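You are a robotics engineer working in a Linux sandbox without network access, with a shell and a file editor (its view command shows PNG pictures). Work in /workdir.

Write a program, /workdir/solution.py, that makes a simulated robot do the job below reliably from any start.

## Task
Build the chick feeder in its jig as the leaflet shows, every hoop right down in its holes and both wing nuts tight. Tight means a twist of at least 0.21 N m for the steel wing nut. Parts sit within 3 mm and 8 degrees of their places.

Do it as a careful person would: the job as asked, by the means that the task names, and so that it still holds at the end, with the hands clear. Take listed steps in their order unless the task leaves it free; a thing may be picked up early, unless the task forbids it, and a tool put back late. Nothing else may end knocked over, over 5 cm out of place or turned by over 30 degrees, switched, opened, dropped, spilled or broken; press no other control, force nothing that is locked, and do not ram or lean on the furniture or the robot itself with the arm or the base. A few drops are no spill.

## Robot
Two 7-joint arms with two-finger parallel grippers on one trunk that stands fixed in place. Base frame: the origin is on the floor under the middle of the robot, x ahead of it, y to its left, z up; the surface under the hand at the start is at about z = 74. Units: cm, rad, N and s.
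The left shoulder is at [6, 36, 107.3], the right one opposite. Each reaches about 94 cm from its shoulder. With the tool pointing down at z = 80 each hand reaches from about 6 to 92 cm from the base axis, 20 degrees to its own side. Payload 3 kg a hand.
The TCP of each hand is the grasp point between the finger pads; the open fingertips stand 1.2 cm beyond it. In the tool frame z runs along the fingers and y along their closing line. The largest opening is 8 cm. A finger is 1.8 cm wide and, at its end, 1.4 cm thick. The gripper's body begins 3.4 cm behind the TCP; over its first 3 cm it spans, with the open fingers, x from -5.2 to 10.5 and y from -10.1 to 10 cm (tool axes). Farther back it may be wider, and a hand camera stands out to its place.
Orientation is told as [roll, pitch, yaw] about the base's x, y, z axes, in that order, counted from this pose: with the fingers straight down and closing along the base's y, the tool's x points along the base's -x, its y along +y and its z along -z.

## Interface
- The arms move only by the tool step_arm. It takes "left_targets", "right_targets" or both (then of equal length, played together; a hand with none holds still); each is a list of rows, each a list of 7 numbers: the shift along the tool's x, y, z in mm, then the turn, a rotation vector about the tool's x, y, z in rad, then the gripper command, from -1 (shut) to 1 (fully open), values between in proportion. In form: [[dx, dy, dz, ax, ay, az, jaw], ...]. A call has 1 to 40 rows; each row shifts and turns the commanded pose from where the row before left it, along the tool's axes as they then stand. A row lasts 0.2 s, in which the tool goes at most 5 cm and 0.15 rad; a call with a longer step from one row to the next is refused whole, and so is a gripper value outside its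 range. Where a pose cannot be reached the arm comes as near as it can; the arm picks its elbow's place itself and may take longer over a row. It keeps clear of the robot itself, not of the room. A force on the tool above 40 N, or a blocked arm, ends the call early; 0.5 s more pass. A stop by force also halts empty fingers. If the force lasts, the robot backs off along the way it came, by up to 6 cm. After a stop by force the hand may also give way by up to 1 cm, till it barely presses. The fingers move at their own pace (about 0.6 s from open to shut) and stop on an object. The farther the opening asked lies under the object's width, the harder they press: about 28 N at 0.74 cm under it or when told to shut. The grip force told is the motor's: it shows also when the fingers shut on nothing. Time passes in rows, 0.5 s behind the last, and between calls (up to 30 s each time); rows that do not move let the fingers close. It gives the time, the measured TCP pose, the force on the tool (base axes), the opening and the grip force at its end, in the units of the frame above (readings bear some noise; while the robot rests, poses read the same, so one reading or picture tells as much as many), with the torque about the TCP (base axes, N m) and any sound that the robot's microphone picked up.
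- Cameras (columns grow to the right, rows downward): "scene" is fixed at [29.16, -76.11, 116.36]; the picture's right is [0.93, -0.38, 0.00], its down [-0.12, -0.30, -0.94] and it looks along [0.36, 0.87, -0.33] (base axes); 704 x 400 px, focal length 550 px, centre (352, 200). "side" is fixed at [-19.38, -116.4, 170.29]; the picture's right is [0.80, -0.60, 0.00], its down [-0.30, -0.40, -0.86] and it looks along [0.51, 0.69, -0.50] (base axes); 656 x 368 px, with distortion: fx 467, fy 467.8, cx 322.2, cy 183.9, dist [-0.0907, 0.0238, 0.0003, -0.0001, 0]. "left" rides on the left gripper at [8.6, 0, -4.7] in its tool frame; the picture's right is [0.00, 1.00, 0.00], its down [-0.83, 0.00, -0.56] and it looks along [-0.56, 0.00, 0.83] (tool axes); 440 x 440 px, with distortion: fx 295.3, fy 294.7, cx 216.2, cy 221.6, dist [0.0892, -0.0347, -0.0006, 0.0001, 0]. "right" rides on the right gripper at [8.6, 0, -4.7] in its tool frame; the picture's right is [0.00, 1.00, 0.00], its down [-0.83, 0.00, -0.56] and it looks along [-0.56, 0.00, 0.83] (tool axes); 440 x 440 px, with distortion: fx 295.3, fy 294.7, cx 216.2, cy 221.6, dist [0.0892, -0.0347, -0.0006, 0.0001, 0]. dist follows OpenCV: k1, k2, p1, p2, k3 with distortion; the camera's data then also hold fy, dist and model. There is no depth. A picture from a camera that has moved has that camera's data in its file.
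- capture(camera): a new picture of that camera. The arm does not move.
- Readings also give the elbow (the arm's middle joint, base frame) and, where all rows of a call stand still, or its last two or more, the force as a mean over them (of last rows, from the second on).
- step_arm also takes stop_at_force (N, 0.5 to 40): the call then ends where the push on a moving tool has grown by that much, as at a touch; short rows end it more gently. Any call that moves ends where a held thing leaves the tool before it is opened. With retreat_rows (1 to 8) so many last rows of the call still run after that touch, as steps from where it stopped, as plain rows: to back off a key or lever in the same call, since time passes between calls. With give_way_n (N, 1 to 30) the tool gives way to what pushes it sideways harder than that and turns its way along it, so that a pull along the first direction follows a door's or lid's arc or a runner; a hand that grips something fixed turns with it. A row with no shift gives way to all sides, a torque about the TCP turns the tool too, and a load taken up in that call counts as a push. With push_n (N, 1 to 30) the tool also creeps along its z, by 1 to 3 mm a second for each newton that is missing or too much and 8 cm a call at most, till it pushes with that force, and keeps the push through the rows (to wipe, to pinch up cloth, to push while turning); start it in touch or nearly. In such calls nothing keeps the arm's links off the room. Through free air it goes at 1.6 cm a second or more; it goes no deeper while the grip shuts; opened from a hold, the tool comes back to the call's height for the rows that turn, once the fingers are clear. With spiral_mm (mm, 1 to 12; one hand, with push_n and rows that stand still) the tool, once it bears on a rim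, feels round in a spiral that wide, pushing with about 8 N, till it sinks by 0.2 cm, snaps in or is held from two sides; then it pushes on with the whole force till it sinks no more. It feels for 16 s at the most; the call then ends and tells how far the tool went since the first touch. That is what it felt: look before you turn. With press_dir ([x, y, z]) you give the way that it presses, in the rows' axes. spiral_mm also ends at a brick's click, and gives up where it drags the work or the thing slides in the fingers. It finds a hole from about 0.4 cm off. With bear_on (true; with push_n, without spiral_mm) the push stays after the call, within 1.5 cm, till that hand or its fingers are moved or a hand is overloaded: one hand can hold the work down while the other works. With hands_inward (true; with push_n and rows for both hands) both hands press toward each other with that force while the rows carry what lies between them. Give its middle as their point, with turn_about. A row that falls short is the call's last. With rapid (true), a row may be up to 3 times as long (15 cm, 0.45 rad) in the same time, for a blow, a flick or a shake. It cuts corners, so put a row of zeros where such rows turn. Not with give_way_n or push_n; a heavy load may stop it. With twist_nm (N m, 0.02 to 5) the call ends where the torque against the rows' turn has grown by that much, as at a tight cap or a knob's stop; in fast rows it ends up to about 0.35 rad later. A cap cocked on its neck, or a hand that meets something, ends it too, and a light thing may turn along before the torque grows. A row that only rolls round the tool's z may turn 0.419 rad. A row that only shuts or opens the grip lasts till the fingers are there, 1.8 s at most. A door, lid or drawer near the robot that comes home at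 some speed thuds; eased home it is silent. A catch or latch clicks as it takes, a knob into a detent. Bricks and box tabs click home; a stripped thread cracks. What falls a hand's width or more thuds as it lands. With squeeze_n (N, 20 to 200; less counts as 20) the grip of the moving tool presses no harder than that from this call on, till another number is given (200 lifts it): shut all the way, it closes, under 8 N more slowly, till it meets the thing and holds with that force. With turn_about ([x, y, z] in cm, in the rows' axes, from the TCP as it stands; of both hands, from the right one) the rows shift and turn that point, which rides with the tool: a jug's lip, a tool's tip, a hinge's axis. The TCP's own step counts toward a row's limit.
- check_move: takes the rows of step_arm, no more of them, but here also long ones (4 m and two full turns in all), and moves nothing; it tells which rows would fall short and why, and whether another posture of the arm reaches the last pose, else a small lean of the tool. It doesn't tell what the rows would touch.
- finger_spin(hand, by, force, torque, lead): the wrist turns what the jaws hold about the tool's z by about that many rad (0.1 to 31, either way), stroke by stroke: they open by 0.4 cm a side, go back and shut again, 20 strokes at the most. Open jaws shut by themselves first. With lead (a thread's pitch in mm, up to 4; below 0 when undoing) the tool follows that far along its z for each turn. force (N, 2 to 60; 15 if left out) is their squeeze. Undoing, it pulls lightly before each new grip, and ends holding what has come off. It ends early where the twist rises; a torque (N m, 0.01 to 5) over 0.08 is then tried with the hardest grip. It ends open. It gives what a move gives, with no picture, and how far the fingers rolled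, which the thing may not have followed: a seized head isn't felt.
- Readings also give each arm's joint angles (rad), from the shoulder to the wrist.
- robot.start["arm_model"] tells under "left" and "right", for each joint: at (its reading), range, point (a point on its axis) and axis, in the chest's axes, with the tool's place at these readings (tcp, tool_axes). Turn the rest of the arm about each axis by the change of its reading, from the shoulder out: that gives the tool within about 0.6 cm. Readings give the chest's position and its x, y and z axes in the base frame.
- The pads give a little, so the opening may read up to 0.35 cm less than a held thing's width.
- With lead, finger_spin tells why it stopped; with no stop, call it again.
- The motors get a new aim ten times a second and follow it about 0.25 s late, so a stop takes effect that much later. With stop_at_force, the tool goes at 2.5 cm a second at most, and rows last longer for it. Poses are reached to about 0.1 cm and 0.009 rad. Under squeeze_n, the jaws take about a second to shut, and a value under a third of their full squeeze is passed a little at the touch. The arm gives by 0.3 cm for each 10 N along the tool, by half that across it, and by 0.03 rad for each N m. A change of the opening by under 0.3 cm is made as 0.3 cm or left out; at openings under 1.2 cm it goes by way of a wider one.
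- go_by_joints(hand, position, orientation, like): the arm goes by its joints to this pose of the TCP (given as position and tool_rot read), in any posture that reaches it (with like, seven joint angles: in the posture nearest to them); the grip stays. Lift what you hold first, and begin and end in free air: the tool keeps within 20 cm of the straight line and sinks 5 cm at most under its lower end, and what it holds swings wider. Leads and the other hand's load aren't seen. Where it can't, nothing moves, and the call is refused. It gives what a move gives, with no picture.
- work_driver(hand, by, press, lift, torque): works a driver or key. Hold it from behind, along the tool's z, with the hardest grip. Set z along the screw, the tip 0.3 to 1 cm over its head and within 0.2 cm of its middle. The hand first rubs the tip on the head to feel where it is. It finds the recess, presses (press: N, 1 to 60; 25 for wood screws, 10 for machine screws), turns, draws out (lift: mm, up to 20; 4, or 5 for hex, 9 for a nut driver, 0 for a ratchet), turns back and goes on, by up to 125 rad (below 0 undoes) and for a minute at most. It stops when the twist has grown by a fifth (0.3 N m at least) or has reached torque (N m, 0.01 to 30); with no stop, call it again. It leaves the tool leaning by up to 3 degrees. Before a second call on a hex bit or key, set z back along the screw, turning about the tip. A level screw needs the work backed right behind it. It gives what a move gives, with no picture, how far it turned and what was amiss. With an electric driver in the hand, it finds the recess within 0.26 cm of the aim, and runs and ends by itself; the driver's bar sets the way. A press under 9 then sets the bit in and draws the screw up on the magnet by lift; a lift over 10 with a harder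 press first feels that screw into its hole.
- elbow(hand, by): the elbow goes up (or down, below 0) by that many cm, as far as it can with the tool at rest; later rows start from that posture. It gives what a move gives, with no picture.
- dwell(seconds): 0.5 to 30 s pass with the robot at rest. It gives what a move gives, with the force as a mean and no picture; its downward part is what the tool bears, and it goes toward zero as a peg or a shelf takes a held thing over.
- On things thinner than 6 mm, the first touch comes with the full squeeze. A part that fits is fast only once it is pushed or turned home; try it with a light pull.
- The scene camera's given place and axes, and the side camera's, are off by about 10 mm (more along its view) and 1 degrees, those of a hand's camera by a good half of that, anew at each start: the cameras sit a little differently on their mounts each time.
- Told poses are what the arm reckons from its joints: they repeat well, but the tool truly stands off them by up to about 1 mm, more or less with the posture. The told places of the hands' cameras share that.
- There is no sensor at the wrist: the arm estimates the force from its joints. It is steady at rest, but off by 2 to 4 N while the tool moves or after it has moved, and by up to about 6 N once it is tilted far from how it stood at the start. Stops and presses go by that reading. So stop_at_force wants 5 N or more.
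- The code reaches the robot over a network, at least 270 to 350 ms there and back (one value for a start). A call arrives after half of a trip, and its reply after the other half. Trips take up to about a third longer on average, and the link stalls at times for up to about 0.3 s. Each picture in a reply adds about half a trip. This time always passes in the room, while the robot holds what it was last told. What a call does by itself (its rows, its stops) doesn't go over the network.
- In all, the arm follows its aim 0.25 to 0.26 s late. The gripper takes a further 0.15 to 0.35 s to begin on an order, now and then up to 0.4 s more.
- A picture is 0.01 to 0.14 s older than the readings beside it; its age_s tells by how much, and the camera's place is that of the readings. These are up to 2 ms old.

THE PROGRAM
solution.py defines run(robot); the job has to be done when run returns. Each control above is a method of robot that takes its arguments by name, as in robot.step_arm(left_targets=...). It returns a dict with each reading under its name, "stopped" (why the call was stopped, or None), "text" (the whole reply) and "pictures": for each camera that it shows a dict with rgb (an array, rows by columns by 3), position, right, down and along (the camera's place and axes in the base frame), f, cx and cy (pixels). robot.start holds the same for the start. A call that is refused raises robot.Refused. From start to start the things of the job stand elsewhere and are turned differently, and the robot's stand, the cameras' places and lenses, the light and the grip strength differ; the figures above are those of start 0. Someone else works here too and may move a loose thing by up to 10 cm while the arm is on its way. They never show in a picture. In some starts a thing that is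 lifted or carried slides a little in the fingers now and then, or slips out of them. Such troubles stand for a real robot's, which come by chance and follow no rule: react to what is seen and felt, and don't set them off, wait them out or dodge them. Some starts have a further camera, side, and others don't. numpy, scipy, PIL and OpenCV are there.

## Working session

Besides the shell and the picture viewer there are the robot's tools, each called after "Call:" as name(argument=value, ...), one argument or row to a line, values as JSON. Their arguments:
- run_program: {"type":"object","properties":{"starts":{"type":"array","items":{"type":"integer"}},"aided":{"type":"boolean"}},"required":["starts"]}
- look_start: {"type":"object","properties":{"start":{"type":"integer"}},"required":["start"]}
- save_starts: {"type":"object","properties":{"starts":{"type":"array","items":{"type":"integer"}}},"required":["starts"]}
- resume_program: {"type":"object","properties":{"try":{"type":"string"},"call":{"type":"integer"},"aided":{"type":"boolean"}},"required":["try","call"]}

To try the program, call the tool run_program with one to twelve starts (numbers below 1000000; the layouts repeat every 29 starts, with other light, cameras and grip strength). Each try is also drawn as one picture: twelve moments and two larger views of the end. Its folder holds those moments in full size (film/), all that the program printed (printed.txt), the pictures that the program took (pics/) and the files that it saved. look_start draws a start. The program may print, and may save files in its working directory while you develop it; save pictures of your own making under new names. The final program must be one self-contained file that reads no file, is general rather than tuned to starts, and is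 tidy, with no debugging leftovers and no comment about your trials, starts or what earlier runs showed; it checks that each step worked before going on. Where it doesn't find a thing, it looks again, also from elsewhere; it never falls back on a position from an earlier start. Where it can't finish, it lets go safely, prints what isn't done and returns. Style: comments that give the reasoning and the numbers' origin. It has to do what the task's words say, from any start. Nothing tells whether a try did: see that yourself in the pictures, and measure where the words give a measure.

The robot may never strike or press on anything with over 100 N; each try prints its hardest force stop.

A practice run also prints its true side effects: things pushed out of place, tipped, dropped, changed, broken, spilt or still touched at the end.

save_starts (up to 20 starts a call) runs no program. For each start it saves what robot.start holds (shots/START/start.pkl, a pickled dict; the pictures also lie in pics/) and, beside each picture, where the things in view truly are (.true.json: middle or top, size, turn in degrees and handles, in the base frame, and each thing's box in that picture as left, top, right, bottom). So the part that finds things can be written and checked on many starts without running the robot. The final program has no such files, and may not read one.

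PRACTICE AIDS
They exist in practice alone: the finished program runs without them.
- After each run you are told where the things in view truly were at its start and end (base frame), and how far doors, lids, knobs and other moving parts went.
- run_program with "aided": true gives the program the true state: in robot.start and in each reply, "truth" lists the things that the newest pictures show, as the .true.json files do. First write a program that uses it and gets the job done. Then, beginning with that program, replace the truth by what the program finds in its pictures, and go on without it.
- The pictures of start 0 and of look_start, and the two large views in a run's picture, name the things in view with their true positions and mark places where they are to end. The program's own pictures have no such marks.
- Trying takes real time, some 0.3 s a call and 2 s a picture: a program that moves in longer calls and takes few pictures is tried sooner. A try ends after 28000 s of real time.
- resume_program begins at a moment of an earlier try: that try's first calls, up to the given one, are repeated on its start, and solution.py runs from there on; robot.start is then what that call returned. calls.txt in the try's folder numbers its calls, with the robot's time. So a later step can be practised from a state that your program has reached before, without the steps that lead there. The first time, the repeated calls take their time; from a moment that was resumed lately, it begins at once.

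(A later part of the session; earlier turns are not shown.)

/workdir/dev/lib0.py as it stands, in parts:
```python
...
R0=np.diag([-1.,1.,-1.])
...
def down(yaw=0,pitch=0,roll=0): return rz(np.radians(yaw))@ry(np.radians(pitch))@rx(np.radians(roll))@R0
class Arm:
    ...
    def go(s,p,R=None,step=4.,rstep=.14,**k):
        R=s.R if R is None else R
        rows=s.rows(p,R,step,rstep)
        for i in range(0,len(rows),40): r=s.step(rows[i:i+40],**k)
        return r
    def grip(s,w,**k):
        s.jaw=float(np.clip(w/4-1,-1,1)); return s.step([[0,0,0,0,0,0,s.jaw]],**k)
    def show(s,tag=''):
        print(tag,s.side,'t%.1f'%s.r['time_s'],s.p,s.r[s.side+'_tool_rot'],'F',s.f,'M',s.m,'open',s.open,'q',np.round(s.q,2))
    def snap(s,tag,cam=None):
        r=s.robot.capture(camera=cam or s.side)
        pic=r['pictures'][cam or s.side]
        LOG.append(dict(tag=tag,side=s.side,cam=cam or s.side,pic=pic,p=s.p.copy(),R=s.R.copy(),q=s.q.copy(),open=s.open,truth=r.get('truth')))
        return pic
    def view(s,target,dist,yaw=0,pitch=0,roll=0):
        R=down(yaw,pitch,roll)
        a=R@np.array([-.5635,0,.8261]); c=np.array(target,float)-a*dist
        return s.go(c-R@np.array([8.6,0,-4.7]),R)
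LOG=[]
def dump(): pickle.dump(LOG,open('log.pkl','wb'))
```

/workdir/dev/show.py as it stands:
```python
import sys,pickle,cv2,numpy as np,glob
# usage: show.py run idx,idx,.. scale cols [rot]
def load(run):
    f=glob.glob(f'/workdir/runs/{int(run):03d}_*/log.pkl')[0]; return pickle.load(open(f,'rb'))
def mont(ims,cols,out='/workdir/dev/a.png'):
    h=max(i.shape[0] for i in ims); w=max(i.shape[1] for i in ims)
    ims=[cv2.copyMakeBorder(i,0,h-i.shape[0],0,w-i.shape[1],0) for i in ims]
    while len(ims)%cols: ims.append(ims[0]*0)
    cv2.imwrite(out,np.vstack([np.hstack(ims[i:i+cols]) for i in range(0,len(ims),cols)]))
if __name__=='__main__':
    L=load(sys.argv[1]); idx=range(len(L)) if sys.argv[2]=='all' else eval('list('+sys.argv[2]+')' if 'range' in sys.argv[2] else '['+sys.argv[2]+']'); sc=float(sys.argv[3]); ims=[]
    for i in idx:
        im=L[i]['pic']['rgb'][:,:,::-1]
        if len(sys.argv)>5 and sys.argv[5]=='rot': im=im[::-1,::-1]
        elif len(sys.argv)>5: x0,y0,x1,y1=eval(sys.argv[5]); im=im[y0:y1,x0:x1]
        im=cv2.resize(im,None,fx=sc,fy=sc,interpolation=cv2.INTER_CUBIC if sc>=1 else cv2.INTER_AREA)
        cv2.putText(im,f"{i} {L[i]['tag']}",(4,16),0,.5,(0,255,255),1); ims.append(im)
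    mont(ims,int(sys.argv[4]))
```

View /workdir/dev/a.png

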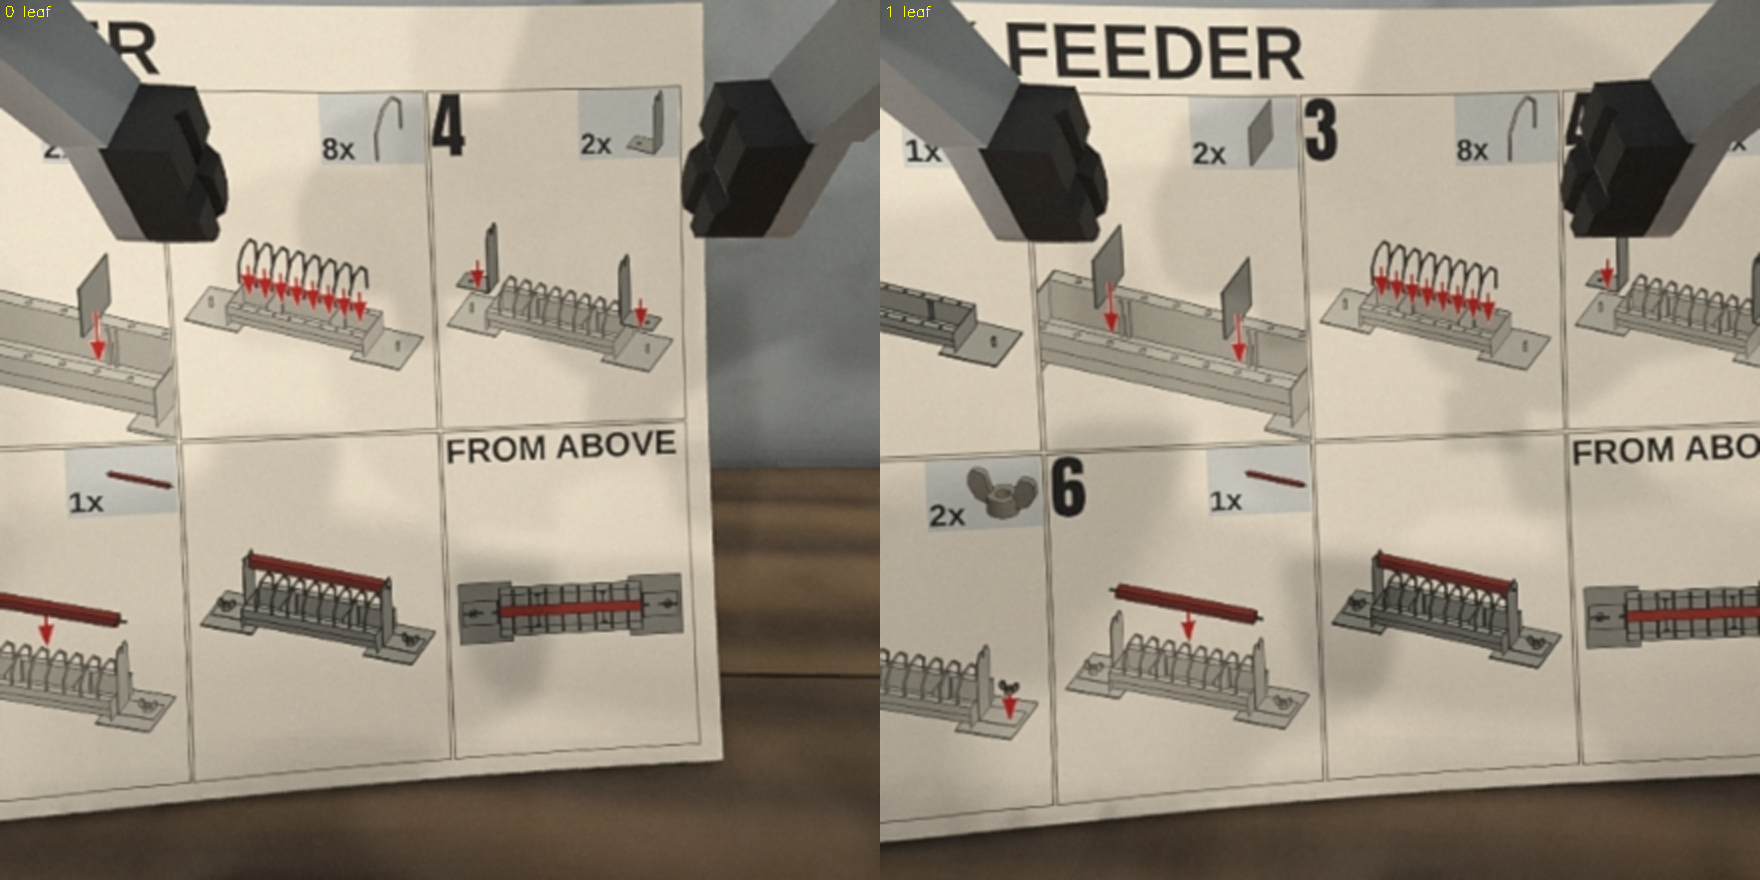

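```bash
cd /workdir && python3 dev/show.py 4 3,4,6,7 1.8 2
```

```text
(no output)
```

View /workdir/dev/a.png

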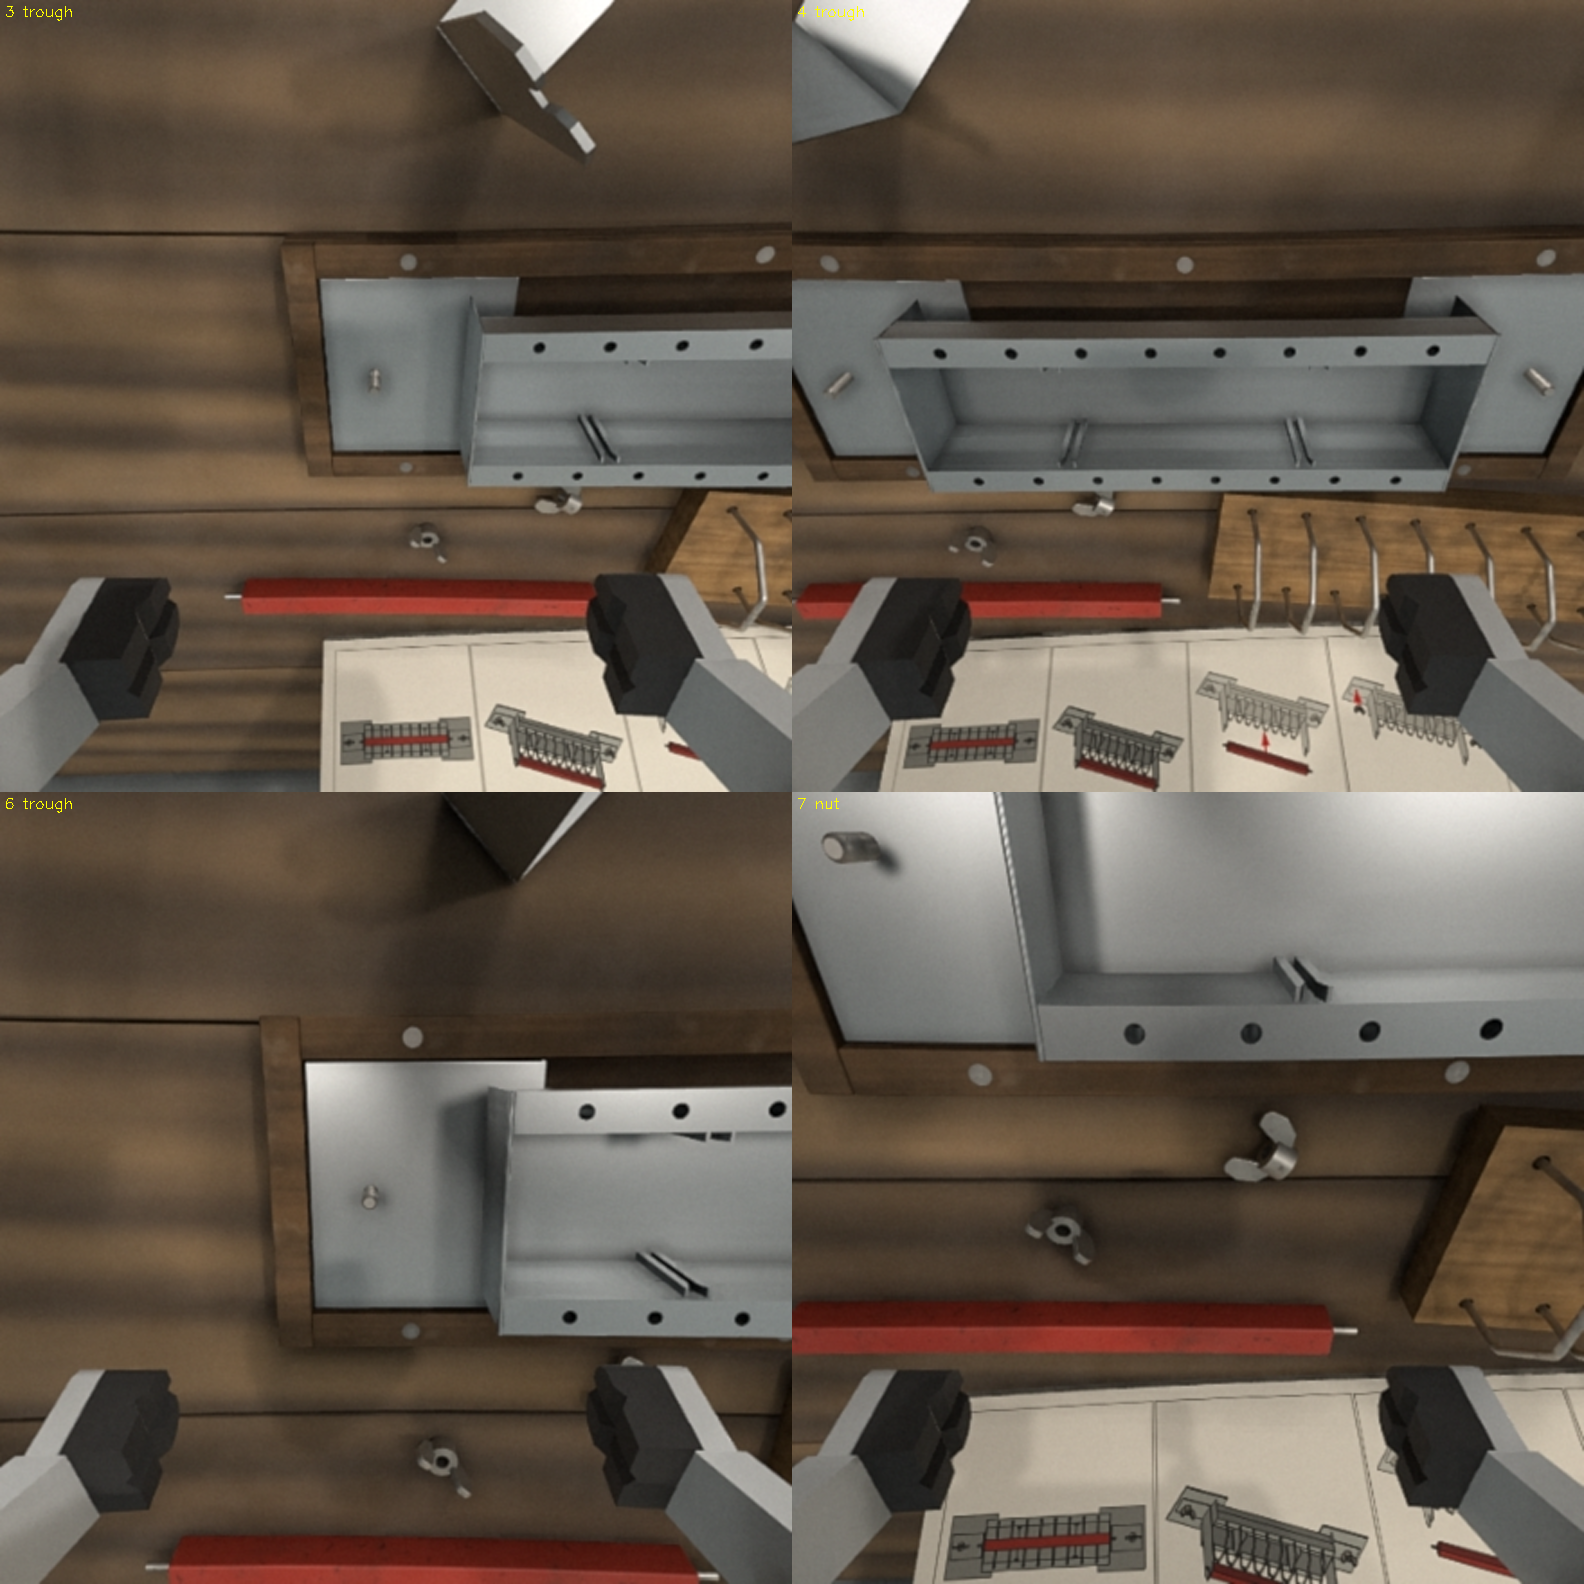

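```bash
cd /workdir && cat > dev/e2.py <<'E'
def run(robot):
    L,A=Arm(robot,'left'),Arm(robot,'right')
    L.go([40,50,105])
    A.go([55,-10,102])
    for (y,d,yaw,pitch,roll) in [(-2,26,0,0,0),(-2,26,0,30,0),(-8,20,45,10,0),(-8,24,85,10,0),(-8,22,-45,20,0),(-6,22,-80,20,0),(-10,19,0,0,0)]:
        A.view([59,y,79],d,yaw,pitch,roll); A.show(); A.snap('trough')
    # stud close-ups
    A.go([58,-18,95],down())
    A.go([60,-18,82],down(0,0)); A.snap('stud')
    A.go([62,-18,81],down(0,0)); A.snap('stud')
    A.go([60,-18,90],down(0,0))
    A.go([57,-18,92],down(0,0))
    # nut close-ups
    A.go([72,-15.5,90],down(0,0))
    A.go([72,-15.5,80],down(0,0)); A.snap('nutU')
    A.go([72,-15.5,80],down(-39,0)); A.snap('nutU')
    A.go([72,-15.5,80],down(51,0)); A.snap('nutU')
    A.go([72,-15.5,90],down(0,0))
    A.go([71,-7.5,84],down(0,20)); A.snap('nutL')
    A.go([68.3,-7.5,84],down(57,0)); A.snap('nutL')
    A.go([68.3,-7.5,95],down(0,0))
    # hoop from the side
    A.view([71.7,1.7,78],17,85,-15); A.show(); A.snap('hoop')
    A.view([71.7,1.7,78],17,85,10); A.show(); A.snap('hoop')
    A.go([60,-10,102],down())
    # bracket
    A.view([44.3,-12.5,82],24,45,0); A.show(); A.snap('br')
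    A.view([44.3,-12.5,82],24,0,20); A.show(); A.snap('br')
    A.view([44.3,-12.5,82],24,-45,0); A.show(); A.snap('br')
    A.go([60,-10,102],down())
    # the other hand
    A.go([55,-12,100],down(90,-50))
    L.go([55,22,100],down(0,0)); A.snap('hand'); LOG[-1]['other']=(L.p,L.R)
    L.go([55,22,100],down(90,0)); A.snap('hand'); LOG[-1]['other']=(L.p,L.R)
    L.go([55,22,100],down(-90,0)); A.snap('hand'); LOG[-1]['other']=(L.p,L.R)
    L.grip(0); L.snap('shut'); L.show(); A.snap('hand'); LOG[-1]['other']=(L.p,L.R)
    dump()
E
cat dev/lib0.py dev/e2.py > solution.py
```

```text
(no output)
```

Call:
run_program(
  starts=[2],
)

```text
start 2: the program ran to its end; ended at 93 s after 58 calls; force stops 0; side effects: none; picture: runs/005_start2/film.png
truly, at the start (base frame, cm): trough partition middle [58.3, 29.9, 77.2], turned -89.0 degrees; trough partition middle [58.3, 25.9, 77.2], turned -89.0 degrees; wire hoop middle [73.5, 24.0, 77.5], turned -95.0 degrees; wire hoop middle [73.3, 20.7, 77.5], turned -95.0 degrees; wire hoop middle [73.0, 17.5, 77.5], turned -95.0 degrees; wire hoop middle [72.7, 14.3, 77.5], turned -95.0 degrees; wire hoop middle [72.5, 11.1, 77.5], turned -95.0 degrees; wire hoop middle [72.2, 8.1, 77.5], turned -95.0 degrees; wire hoop middle [72.0, 4.8, 77.5], turned -95.0 degrees; wire hoop middle [71.7, 1.7, 77.5], turned -95.0 degrees; fork bracket middle [38.2, -25.6, 80.2], turned 153.0 degrees; fork bracket middle [44.3, -12.5, 80.2], turned 135.0 degrees; red spinner bar middle [77.6, -15.9, 74.8], turned 89.0 degrees; steel wing nut middle [68.3, -7.5, 74.7], turned -33.0 degrees; steel wing nut middle [71.9, -15.5, 75.0], turned -129.0 degrees; feeder trough middle [59.0, -2.0, 77.3], turned -90.0 degrees
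truly, at the end (base frame, cm): trough partition middle [58.3, 29.9, 77.2], turned -89.0 degrees; trough partition middle [58.3, 25.9, 77.2], turned -89.0 degrees; wire hoop middle [73.5, 24.0, 77.5], turned -95.0 degrees; wire hoop middle [73.3, 20.7, 77.5], turned -95.0 degrees; wire hoop middle [73.0, 17.5, 77.5], turned -95.0 degrees; wire hoop middle [72.7, 14.3, 77.5], turned -95.0 degrees; wire hoop middle [72.5, 11.1, 77.5], turned -95.0 degrees; wire hoop middle [72.2, 8.1, 77.5], turned -95.0 degrees; wire hoop middle [72.0, 4.8, 77.5], turned -95.0 degrees; wire hoop middle [71.7, 1.7, 77.5], turned -95.0 degrees; fork bracket middle [38.2, -25.6, 80.2], turned 153.0 degrees; fork bracket middle [44.3, -12.5, 80.2], turned 135.0 degrees; red spinner bar middle [77.6, -15.9, 74.8], turned 89.0 degrees; steel wing nut middle [68.3, -7.5, 74.7], turned -33.0 degrees; steel wing nut middle [71.9, -15.5, 75.0], turned -129.0 degrees; feeder trough middle [59.0, -2.0, 77.3], turned -90.0 degrees
 right t5.0 [52.92 -1.93 95.76] [-0.002, -0.002, 0.002] F [ 1.5  1.5 -0.6] M [-0.12  0.1  -0.04] open 8.0 q [ 0.42  0.24  0.22  2.08 -0.07  0.83  0.68]
 right t7.4 [62.19 -2.08 96.48] [0.002, 0.529, -0.002] F [ 1.5  2.2 -0.7] M [-0.25  0.15  0.27] open 8.0 q [0.33 0.78 0.22 1.16 0.1  1.68 0.51]
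 right t10.3 [58.62 -8.4  91.19] [0.003, 0.174, 0.789] F [1.8 1.6 0.9] M [-0.14  0.36  0.22] open 8.0 q [ 0.25  0.43  0.27  1.89 -0.18  1.01 -0.18]
 right t12.6 [ 58.83 -10.2   94.69] [0.0, 0.171, 1.485] F [ 1.   1.2 -0.1] M [-0.1   0.26 -0.09] open 8.0 q [ 0.17  0.33  0.34  1.97 -0.3   0.98 -0.8 ]
 right t17.4 [59.79 -8.77 93.02] [0.0, 0.342, -0.792] F [ 1.1  1.8 -0.2] M [-0.16  0.2   0.12] open 8.0 q [0.27 0.4  0.13 1.89 0.32 1.   1.  ]
 right t20.0 [59.07 -6.96 92.94] [-0.002, 0.353, -1.396] F [0.6 1.8 1.7] M [-0.28 -0.11  0.16] open 8.0 q [0.34 0.32 0.1  2.06 0.47 0.73 1.48]
 right t23.6 [56.95 -9.96 90.03] [-0.002, 0.0, 0.007] F [ 1.8  0.3 -1. ] M [-0.01  0.35  0.17] open 8.0 q [ 0.33  0.31  0.14  2.13 -0.07  0.7   0.51]
 right t55.5 [71.42 -1.69 86.86] [-0.002, -0.264, 1.485] F [1.3 0.5 0. ] M [-0.12  0.31  0.21] open 8.0 q [ 0.06  0.83  0.48  1.51 -0.17  0.74 -0.99]
 right t58.1 [71.74  2.44 87.31] [0.004, 0.18, 1.485] F [ 1.6  1.2 -0.4] M [-0.15  0.47 -0.04] open 8.0 q [ 0.42  1.04  0.26  0.96 -0.38  1.29 -0.78]
 right t64.4 [ 40.82 -16.08  97.17] [0.002, -0.002, 0.791] F [1.  0.6 0.9] M [-0.13  0.36 -0.04] open 8.0 q [ 0.36 -0.3   0.17  2.67  0.07  0.76 -0.32]
 right t67.2 [ 44.89 -12.52  97.87] [-0.005, 0.356, -0.003] F [ 2.2  1.4 -0.2] M [-0.26  0.33  0.27] open 8.0 q [0.29 0.02 0.2  2.26 0.17 1.19 0.4 ]
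 right t70.1 [40.83 -8.98 97.15] [0.002, 0.0, -0.791] F [ 1.8  0.7 -1. ] M [-0.1   0.38  0.17] open 8.0 q [ 0.32 -0.18  0.35  2.55  0.09  0.76  1.38]
 left t91.4 [ 55.    22.01 100.12] [-0.005, 0.0, 2.658] F [2.2 0.8 0.8] M [-0.16  0.16 -0.15] open 0.0 q [-1.57 -1.72  1.2   2.17  1.48  1.96  2.07]
```

```bash
cd /workdir; python3 dev/show.py 5 all 0.7 6
```

```text
(no output)
```

View /workdir/dev/a.png

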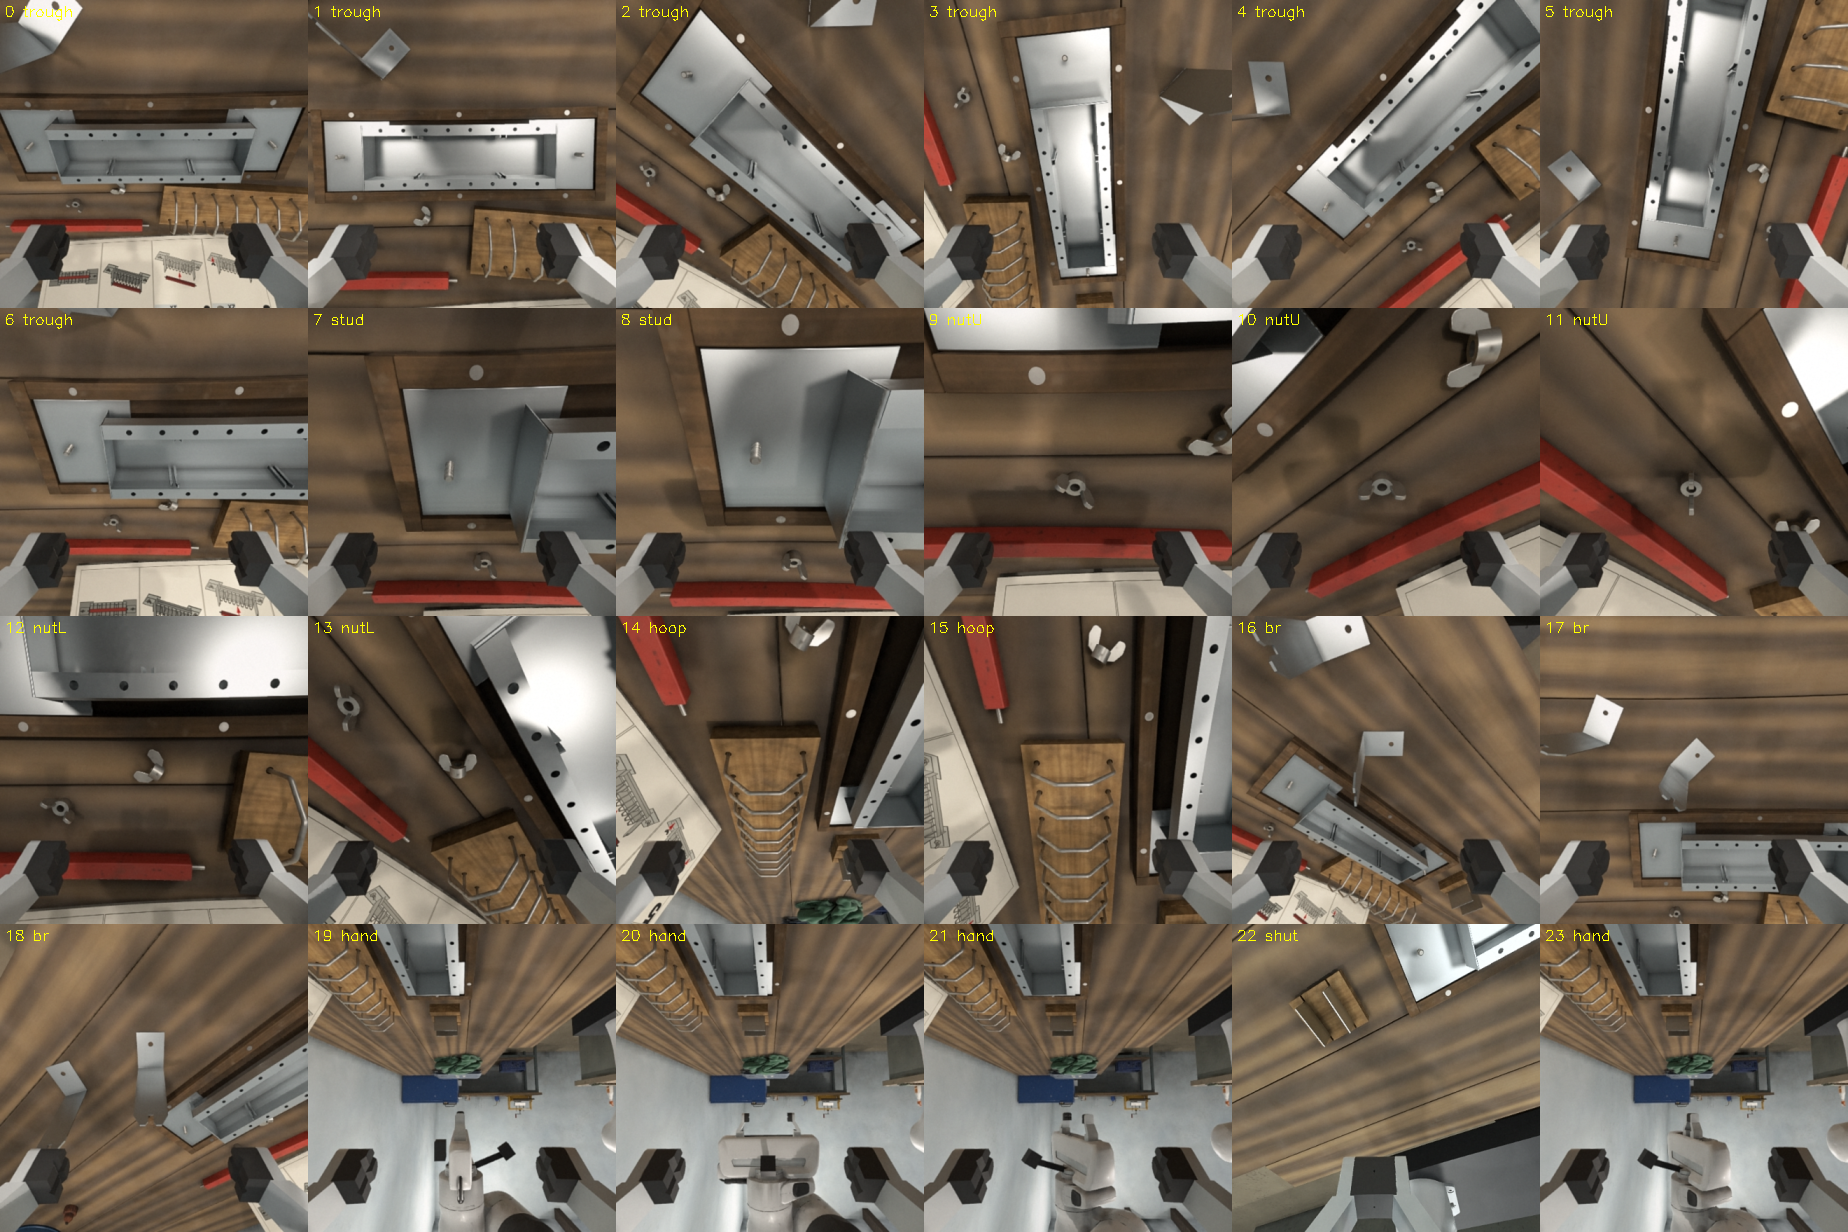

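```bash
cd /workdir && python3 - <<'E'
import sys; sys.path.insert(0,'dev')
from show import *
L=load(5)
def c(i,x0,y0,w,s,rot=False):
    im=L[i]['pic']['rgb'][y0:y0+w,x0:x0+w,::-1]
    im=cv2.resize(im,None,fx=s,fy=s,interpolation=cv2.INTER_CUBIC)
    im=(255*(im/255.)**.75).astype(np.uint8)
    return im[::-1,::-1].copy() if rot else im
mont([c(19,130,250,180,3.3,1),c(20,130,250,180,3.3,1),c(22,130,260,180,3.3,1),c(10,165,205,100,6),c(13,165,160,100,6),c(0,0,310,120,5)],3)
E
```

```text
(no output)
```

View /workdir/dev/a.png

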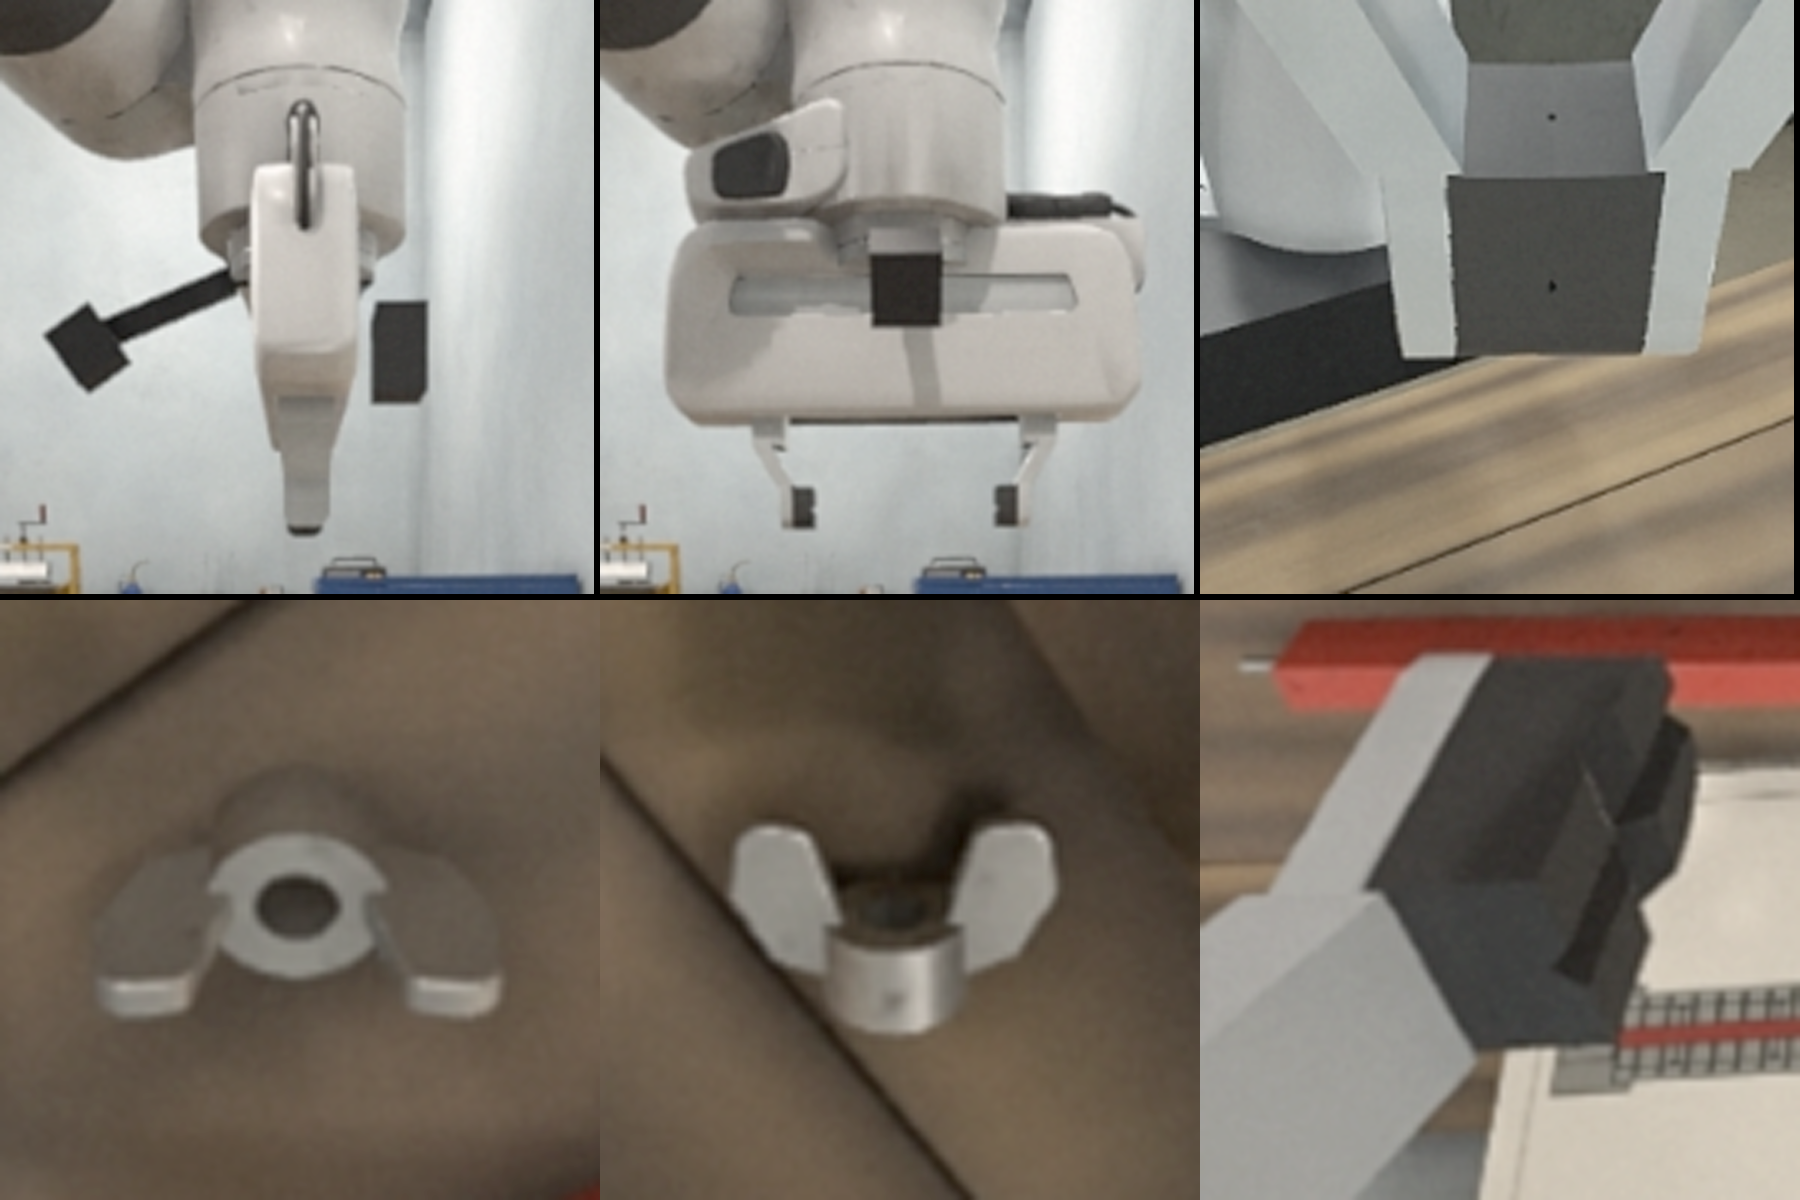

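```bash
cd /workdir && cat > dev/cam.py <<'E'
import numpy as np, cv2
from scipy.spatial.transform import Rotation as Rot
from scipy.optimize import least_squares
class View:
    def __init__(s,pic,corr=np.zeros(6)):
        s.pic=pic; s.rgb=pic['rgb']; s.gray=cv2.cvtColor(pic['rgb'],cv2.COLOR_RGB2GRAY).astype(np.float32)
        M=np.column_stack([pic['right'],pic['down'],pic['along']]); u,_,v=np.linalg.svd(M); s.R0=u@v; s.c0=np.array(pic['position'],float)
        s.fx=pic['f']; s.fy=pic.get('fy',pic['f']); s.cx=pic['cx']; s.cy=pic['cy']; s.k=np.array(pic.get('dist',np.zeros(5)),float)
        s.set(corr)
    def set(s,corr):
        s.R=s.R0@Rot.from_rotvec(corr[3:6]).as_matrix(); s.c=s.c0+s.R0@corr[:3]; return s
    def proj(s,P):
        q=(np.asarray(P,float)-s.c)@s.R; z=np.maximum(q[...,2],1e-3); x=q[...,0]/z; y=q[...,1]/z; r=x*x+y*y; k=s.k
        g=1+r*(k[0]+r*(k[1]+r*k[4]))
        return np.stack([s.fx*(x*g+2*k[2]*x*y+k[3]*(r+2*x*x))+s.cx, s.fy*(y*g+k[2]*(r+2*y*y)+2*k[3]*x*y)+s.cy],-1)-OFF
    def ray(s,uv):
        uv=np.asarray(uv,float)+OFF; K=np.array([[s.fx,0,s.cx],[0,s.fy,s.cy],[0,0,1]])
        n=cv2.undistortPointsIter(uv.reshape(-1,1,2),K,s.k,None,None,(3,30,1e-9)).reshape(-1,2)
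        d=np.c_[n,np.ones(len(n))]@s.R.T; return (d/np.linalg.norm(d,axis=1)[:,None]).reshape(uv.shape[:-1]+(3,))
    def onz(s,uv,z):
        d=s.ray(uv); return s.c+d*((z-s.c[2])/d[...,2])[...,None]
    def plane(s,o,ex,ey,nx,ny,res,rgb=True):
        a=(np.arange(nx)-(nx-1)/2)*res; b=(np.arange(ny)-(ny-1)/2)*res
        P=np.asarray(o,float)+a[None,:,None]*np.asarray(ex,float)+b[:,None,None]*np.asarray(ey,float)
        uv=s.proj(P).astype(np.float32)
        return cv2.remap(s.rgb if rgb else s.gray,uv[...,0],uv[...,1],cv2.INTER_CUBIC)
OFF=np.array([0.,0.])
def tri(views,uvs):
    A=np.zeros((3,3)); b=np.zeros(3)
    for v,uv in zip(views,uvs):
        d=v.ray(uv); M=np.eye(3)-np.outer(d,d); A+=M; b+=M@v.c
    return np.linalg.solve(A,b)
def blobs(v,sig):
    g=np.log(v.gray+8); d=cv2.GaussianBlur(g,(0,0),sig*2)-cv2.GaussianBlur(g,(0,0),sig)
    m=(d==cv2.dilate(d,np.ones((5,5))))&(d>.08)
    return np.argwhere(m)[:,::-1].astype(float)
def hole_centre(v,P,r=.22):
    # dark centroid in the rectified plane
    P=np.array(P,float)
    for it in range(4):
        im=v.plane(P,[1,0,0],[0,1,0],41,41,.025,False); a=(np.arange(41)-20)*.025; X,Y=np.meshgrid(a,a); rr=np.hypot(X,Y)
        bg=np.median(im[(rr>.38)&(rr<.48)]); lo=np.percentile(im[rr<.3],10)
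        if lo>.7*bg: return None
        w=np.clip((.85*bg-im)/(.85*bg-max(lo,.45*bg)),0,1)*(rr<.42)
        P=P+[(w*X).sum()/w.sum(),(w*Y).sum()/w.sum(),0]
    return v.proj(P),2*np.sqrt(((im<(bg+lo)/2)&(rr<.42)).sum()*.025**2/np.pi)
E
cat > dev/cal5.py <<'E'
import sys; sys.path.insert(0,'/workdir/dev')
from show import *; from cam import *; import cam
L=load(5); V=[View(l['pic']) for l in L]
v=V[1]; P=v.onz(blobs(v,1.5),79.4); P=P[(abs(abs(P[:,0]-59)-3.5)<.9)&(abs(P[:,1]+2)<11.5)]; print(np.round(P[np.lexsort((P[:,1],P[:,0]>59))][:,:2],2).tolist())
def holes(x): 
    h=np.array([[a*x[4]/2,(i-3.5)*x[5],0] for a in(-1,1) for i in range(8)]); return h@Rot.from_rotvec([0,0,x[3]]).as_matrix().T+x[:3]
x=np.r_[59,-2,79.4,0,7.1,2.8,np.zeros(6)]
idx=[0,1,2,3,4,5,6,12,13]
for it in range(4):
    obs=[];H=holes(x); dia=[]
    for i in idx:
        v=V[i].set(x[6:]); B=v.onz(blobs(v,1.6),79.4)
        for j,h in enumerate(H):
            uv=v.proj(h)
            if not(8<uv[0]<432 and 8<uv[1]<315): continue
            d=np.linalg.norm(B-h,axis=1); 
            if d.min()>(1.0 if it==0 else .3): continue
            c=hole_centre(v,B[d.argmin()])
            if c: obs.append((i,j,c[0])); dia.append(c[1])
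    def res(x):
        H=holes(x); 
        for i in idx: V[i].set(x[6:])
        return np.concatenate([V[i].proj(H[j])-uv for i,j,uv in obs])
    s=least_squares(res,x,loss='soft_l1',f_scale=.5); x=s.x; print(len(obs),np.round(x,4),np.sqrt(np.mean(s.fun**2)),np.median(abs(s.fun)),np.median(dia))
r=s.fun.reshape(-1,2)
for i in idx: 
    m=[k for k,o in enumerate(obs) if o[0]==i]; print(i,len(m),np.round(r[m].mean(0),2),np.round(r[m].std(0),2))
np.save('/workdir/dev/x5.npy',x)
E
python3 dev/cal5.py
```

```text
[[55.83, -11.58], [54.9, -10.22], [54.9, -8.89], [55.82, -8.83], [54.98, -7.96], [54.89, -6.36], [55.82, -6.12], [54.89, -5.59], [54.88, -4.66], [54.88, -3.64], [55.82, -3.39], [54.89, -2.01], [54.89, -1.25], [55.74, -0.73], [54.89, -0.22], [54.9, 1.23], [55.75, 2.0], [54.83, 3.18], [54.84, 4.02], [55.68, 4.71], [54.84, 4.78], [54.76, 5.36], [54.77, 6.11], [55.71, 7.47], [63.39, -12.97], [63.32, -11.79], [62.53, -11.52], [63.33, -11.02], [63.33, -10.43], [63.34, -9.83], [63.34, -9.24], [62.56, -8.8], [63.35, -8.2], [61.6, -7.49], [63.28, -7.08], [63.28, -6.56], [62.49, -6.12], [63.29, -5.96], [63.29, -4.74], [63.3, -4.04], [62.51, -3.43], [63.3, -2.03], [63.31, -0.64], [62.42, -0.64], [63.31, 0.67], [63.22, 1.11], [63.31, 1.72], [62.43, 2.06], [63.31, 2.58], [63.3, 3.19], [63.21, 3.79], [63.21, 4.31], [62.42, 4.82], [63.3, 5.17], [63.2, 6.11], [63.2, 6.79], [63.28, 7.39], [62.41, 7.54], [63.19, 8.82], [63.18, 9.32]]
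101 [ 5.89820e+01 -1.90260e+00  7.93574e+01  1.50000e-03  6.89440e+00
  2.79670e+00  2.77900e-01  6.33000e-02 -6.45300e-01  8.40000e-03
 -5.00000e-03  5.90000e-03] 2.090589695414317 0.12611642116625177 0.43883650844157596
107 [ 5.8977e+01 -1.9037e+00  7.9350e+01  1.9000e-03  6.8925e+00  2.7967e+00
  2.8430e-01  7.9900e-02 -6.4990e-01  9.4000e-03 -5.2000e-03  5.1000e-03] 0.27302307117974395 0.11076435698052478 0.45311132913285784
107 [ 5.8977e+01 -1.9037e+00  7.9350e+01  1.9000e-03  6.8925e+00  2.7967e+00
  2.8430e-01  7.9900e-02 -6.5000e-01  9.4000e-03 -5.2000e-03  5.1000e-03] 0.27291574572535693 0.11026469999494282 0.45311132913285784
107 [ 5.8977e+01 -1.9037e+00  7.9350e+01  1.9000e-03  6.8925e+00  2.7967e+00
  2.8430e-01  7.9900e-02 -6.5000e-01  9.4000e-03 -5.2000e-03  5.1000e-03] 0.27289657591286903 0.11020706488210408 0.45311132913285784
0 16 [0.09 0.24] [0.07 0.08]
1 16 [-0.1   0.13] [0.13 0.11]
2 12 [ 0.08 -0.43] [0.09 0.09]
3 10 [-0.12 -0.1 ] [0.09 0.1 ]
4 15 [-0.06  0.07] [0.07 0.07]
5 15 [-0.02 -0.05] [0.16 0.07]
6 13 [ 0.08 -0.12] [0.14 0.1 ]
12 5 [ 0.04 -0.03] [0.12 0.12]
13 5 [0.02 0.72] [0.28 1.12]
```

```bash
cd /workdir && cat > dev/meas.py <<'E'
import sys; sys.path.insert(0,'/workdir/dev')
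from show import *; from cam import *
def grid(v,o,ex,ey,w,h,res=.02,step=.5,gam=.75):
    nx,ny=int(w/res)|1,int(h/res)|1
    im=v.plane(o,ex,ey,nx,ny,res)[:,:,::-1]; im=(255*(im/255.)**gam).astype(np.uint8).copy()
    for a in np.arange(-30,30,step):
        for b in np.arange(-30,30,step):
            u,t=int(round(a/res+(nx-1)/2)),int(round(b/res+(ny-1)/2))
            if 0<=u<nx and 0<=t<ny:
                big=abs(a-round(a))<1e-6 and abs(b-round(b))<1e-6
                cv2.circle(im,(u,t),2 if big else 1,(0,0,255) if (abs(a)<1e-6 or abs(b)<1e-6) else (0,255,0),-1)
    return im
E
python3 - <<'E'
import sys; sys.path.insert(0,'/workdir/dev')
from meas import *
L=load(5); x=np.load('dev/x5.npy'); V=[View(l['pic'],x[6:]) for l in L]
c=x[:3]
ims=[]
# stud in the vertical plane x=c_x seen from view 7, 8
ims.append(grid(V[7],[c[0]+.03,c[1]-15,77.4],[0,1,0],[0,0,-1],9,6,.015))
ims.append(grid(V[8],[c[0]+.03,c[1]-15,75.35],[0,1,0],[1,0,0],9,6,.015))
a=np.radians(-129); ims.append(grid(V[10],[71.9,-15.42,75],[np.cos(a),np.sin(a),0],[0,0,-1],4.5,3,.0075,.25))
a=np.radians(-33); ims.append(grid(V[13],[68.3,-7.42,74.7],[np.cos(a),np.sin(a),0],[np.sin(a),-np.cos(a),0],4.5,3,.0075,.25))
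a=np.radians(-5); ims.append(grid(V[14],[71.7,1.75,77.4],[np.cos(a),np.sin(a),0],[0,0,-1],9,7,.015))
a=np.radians(135); ims.append(grid(V[16],[44.3,-12.45,74.15],[np.cos(a),np.sin(a),0],[np.sin(a),-np.cos(a),0],9,7,.015))
mont(ims,3)
E
```

```text
(no output)
```

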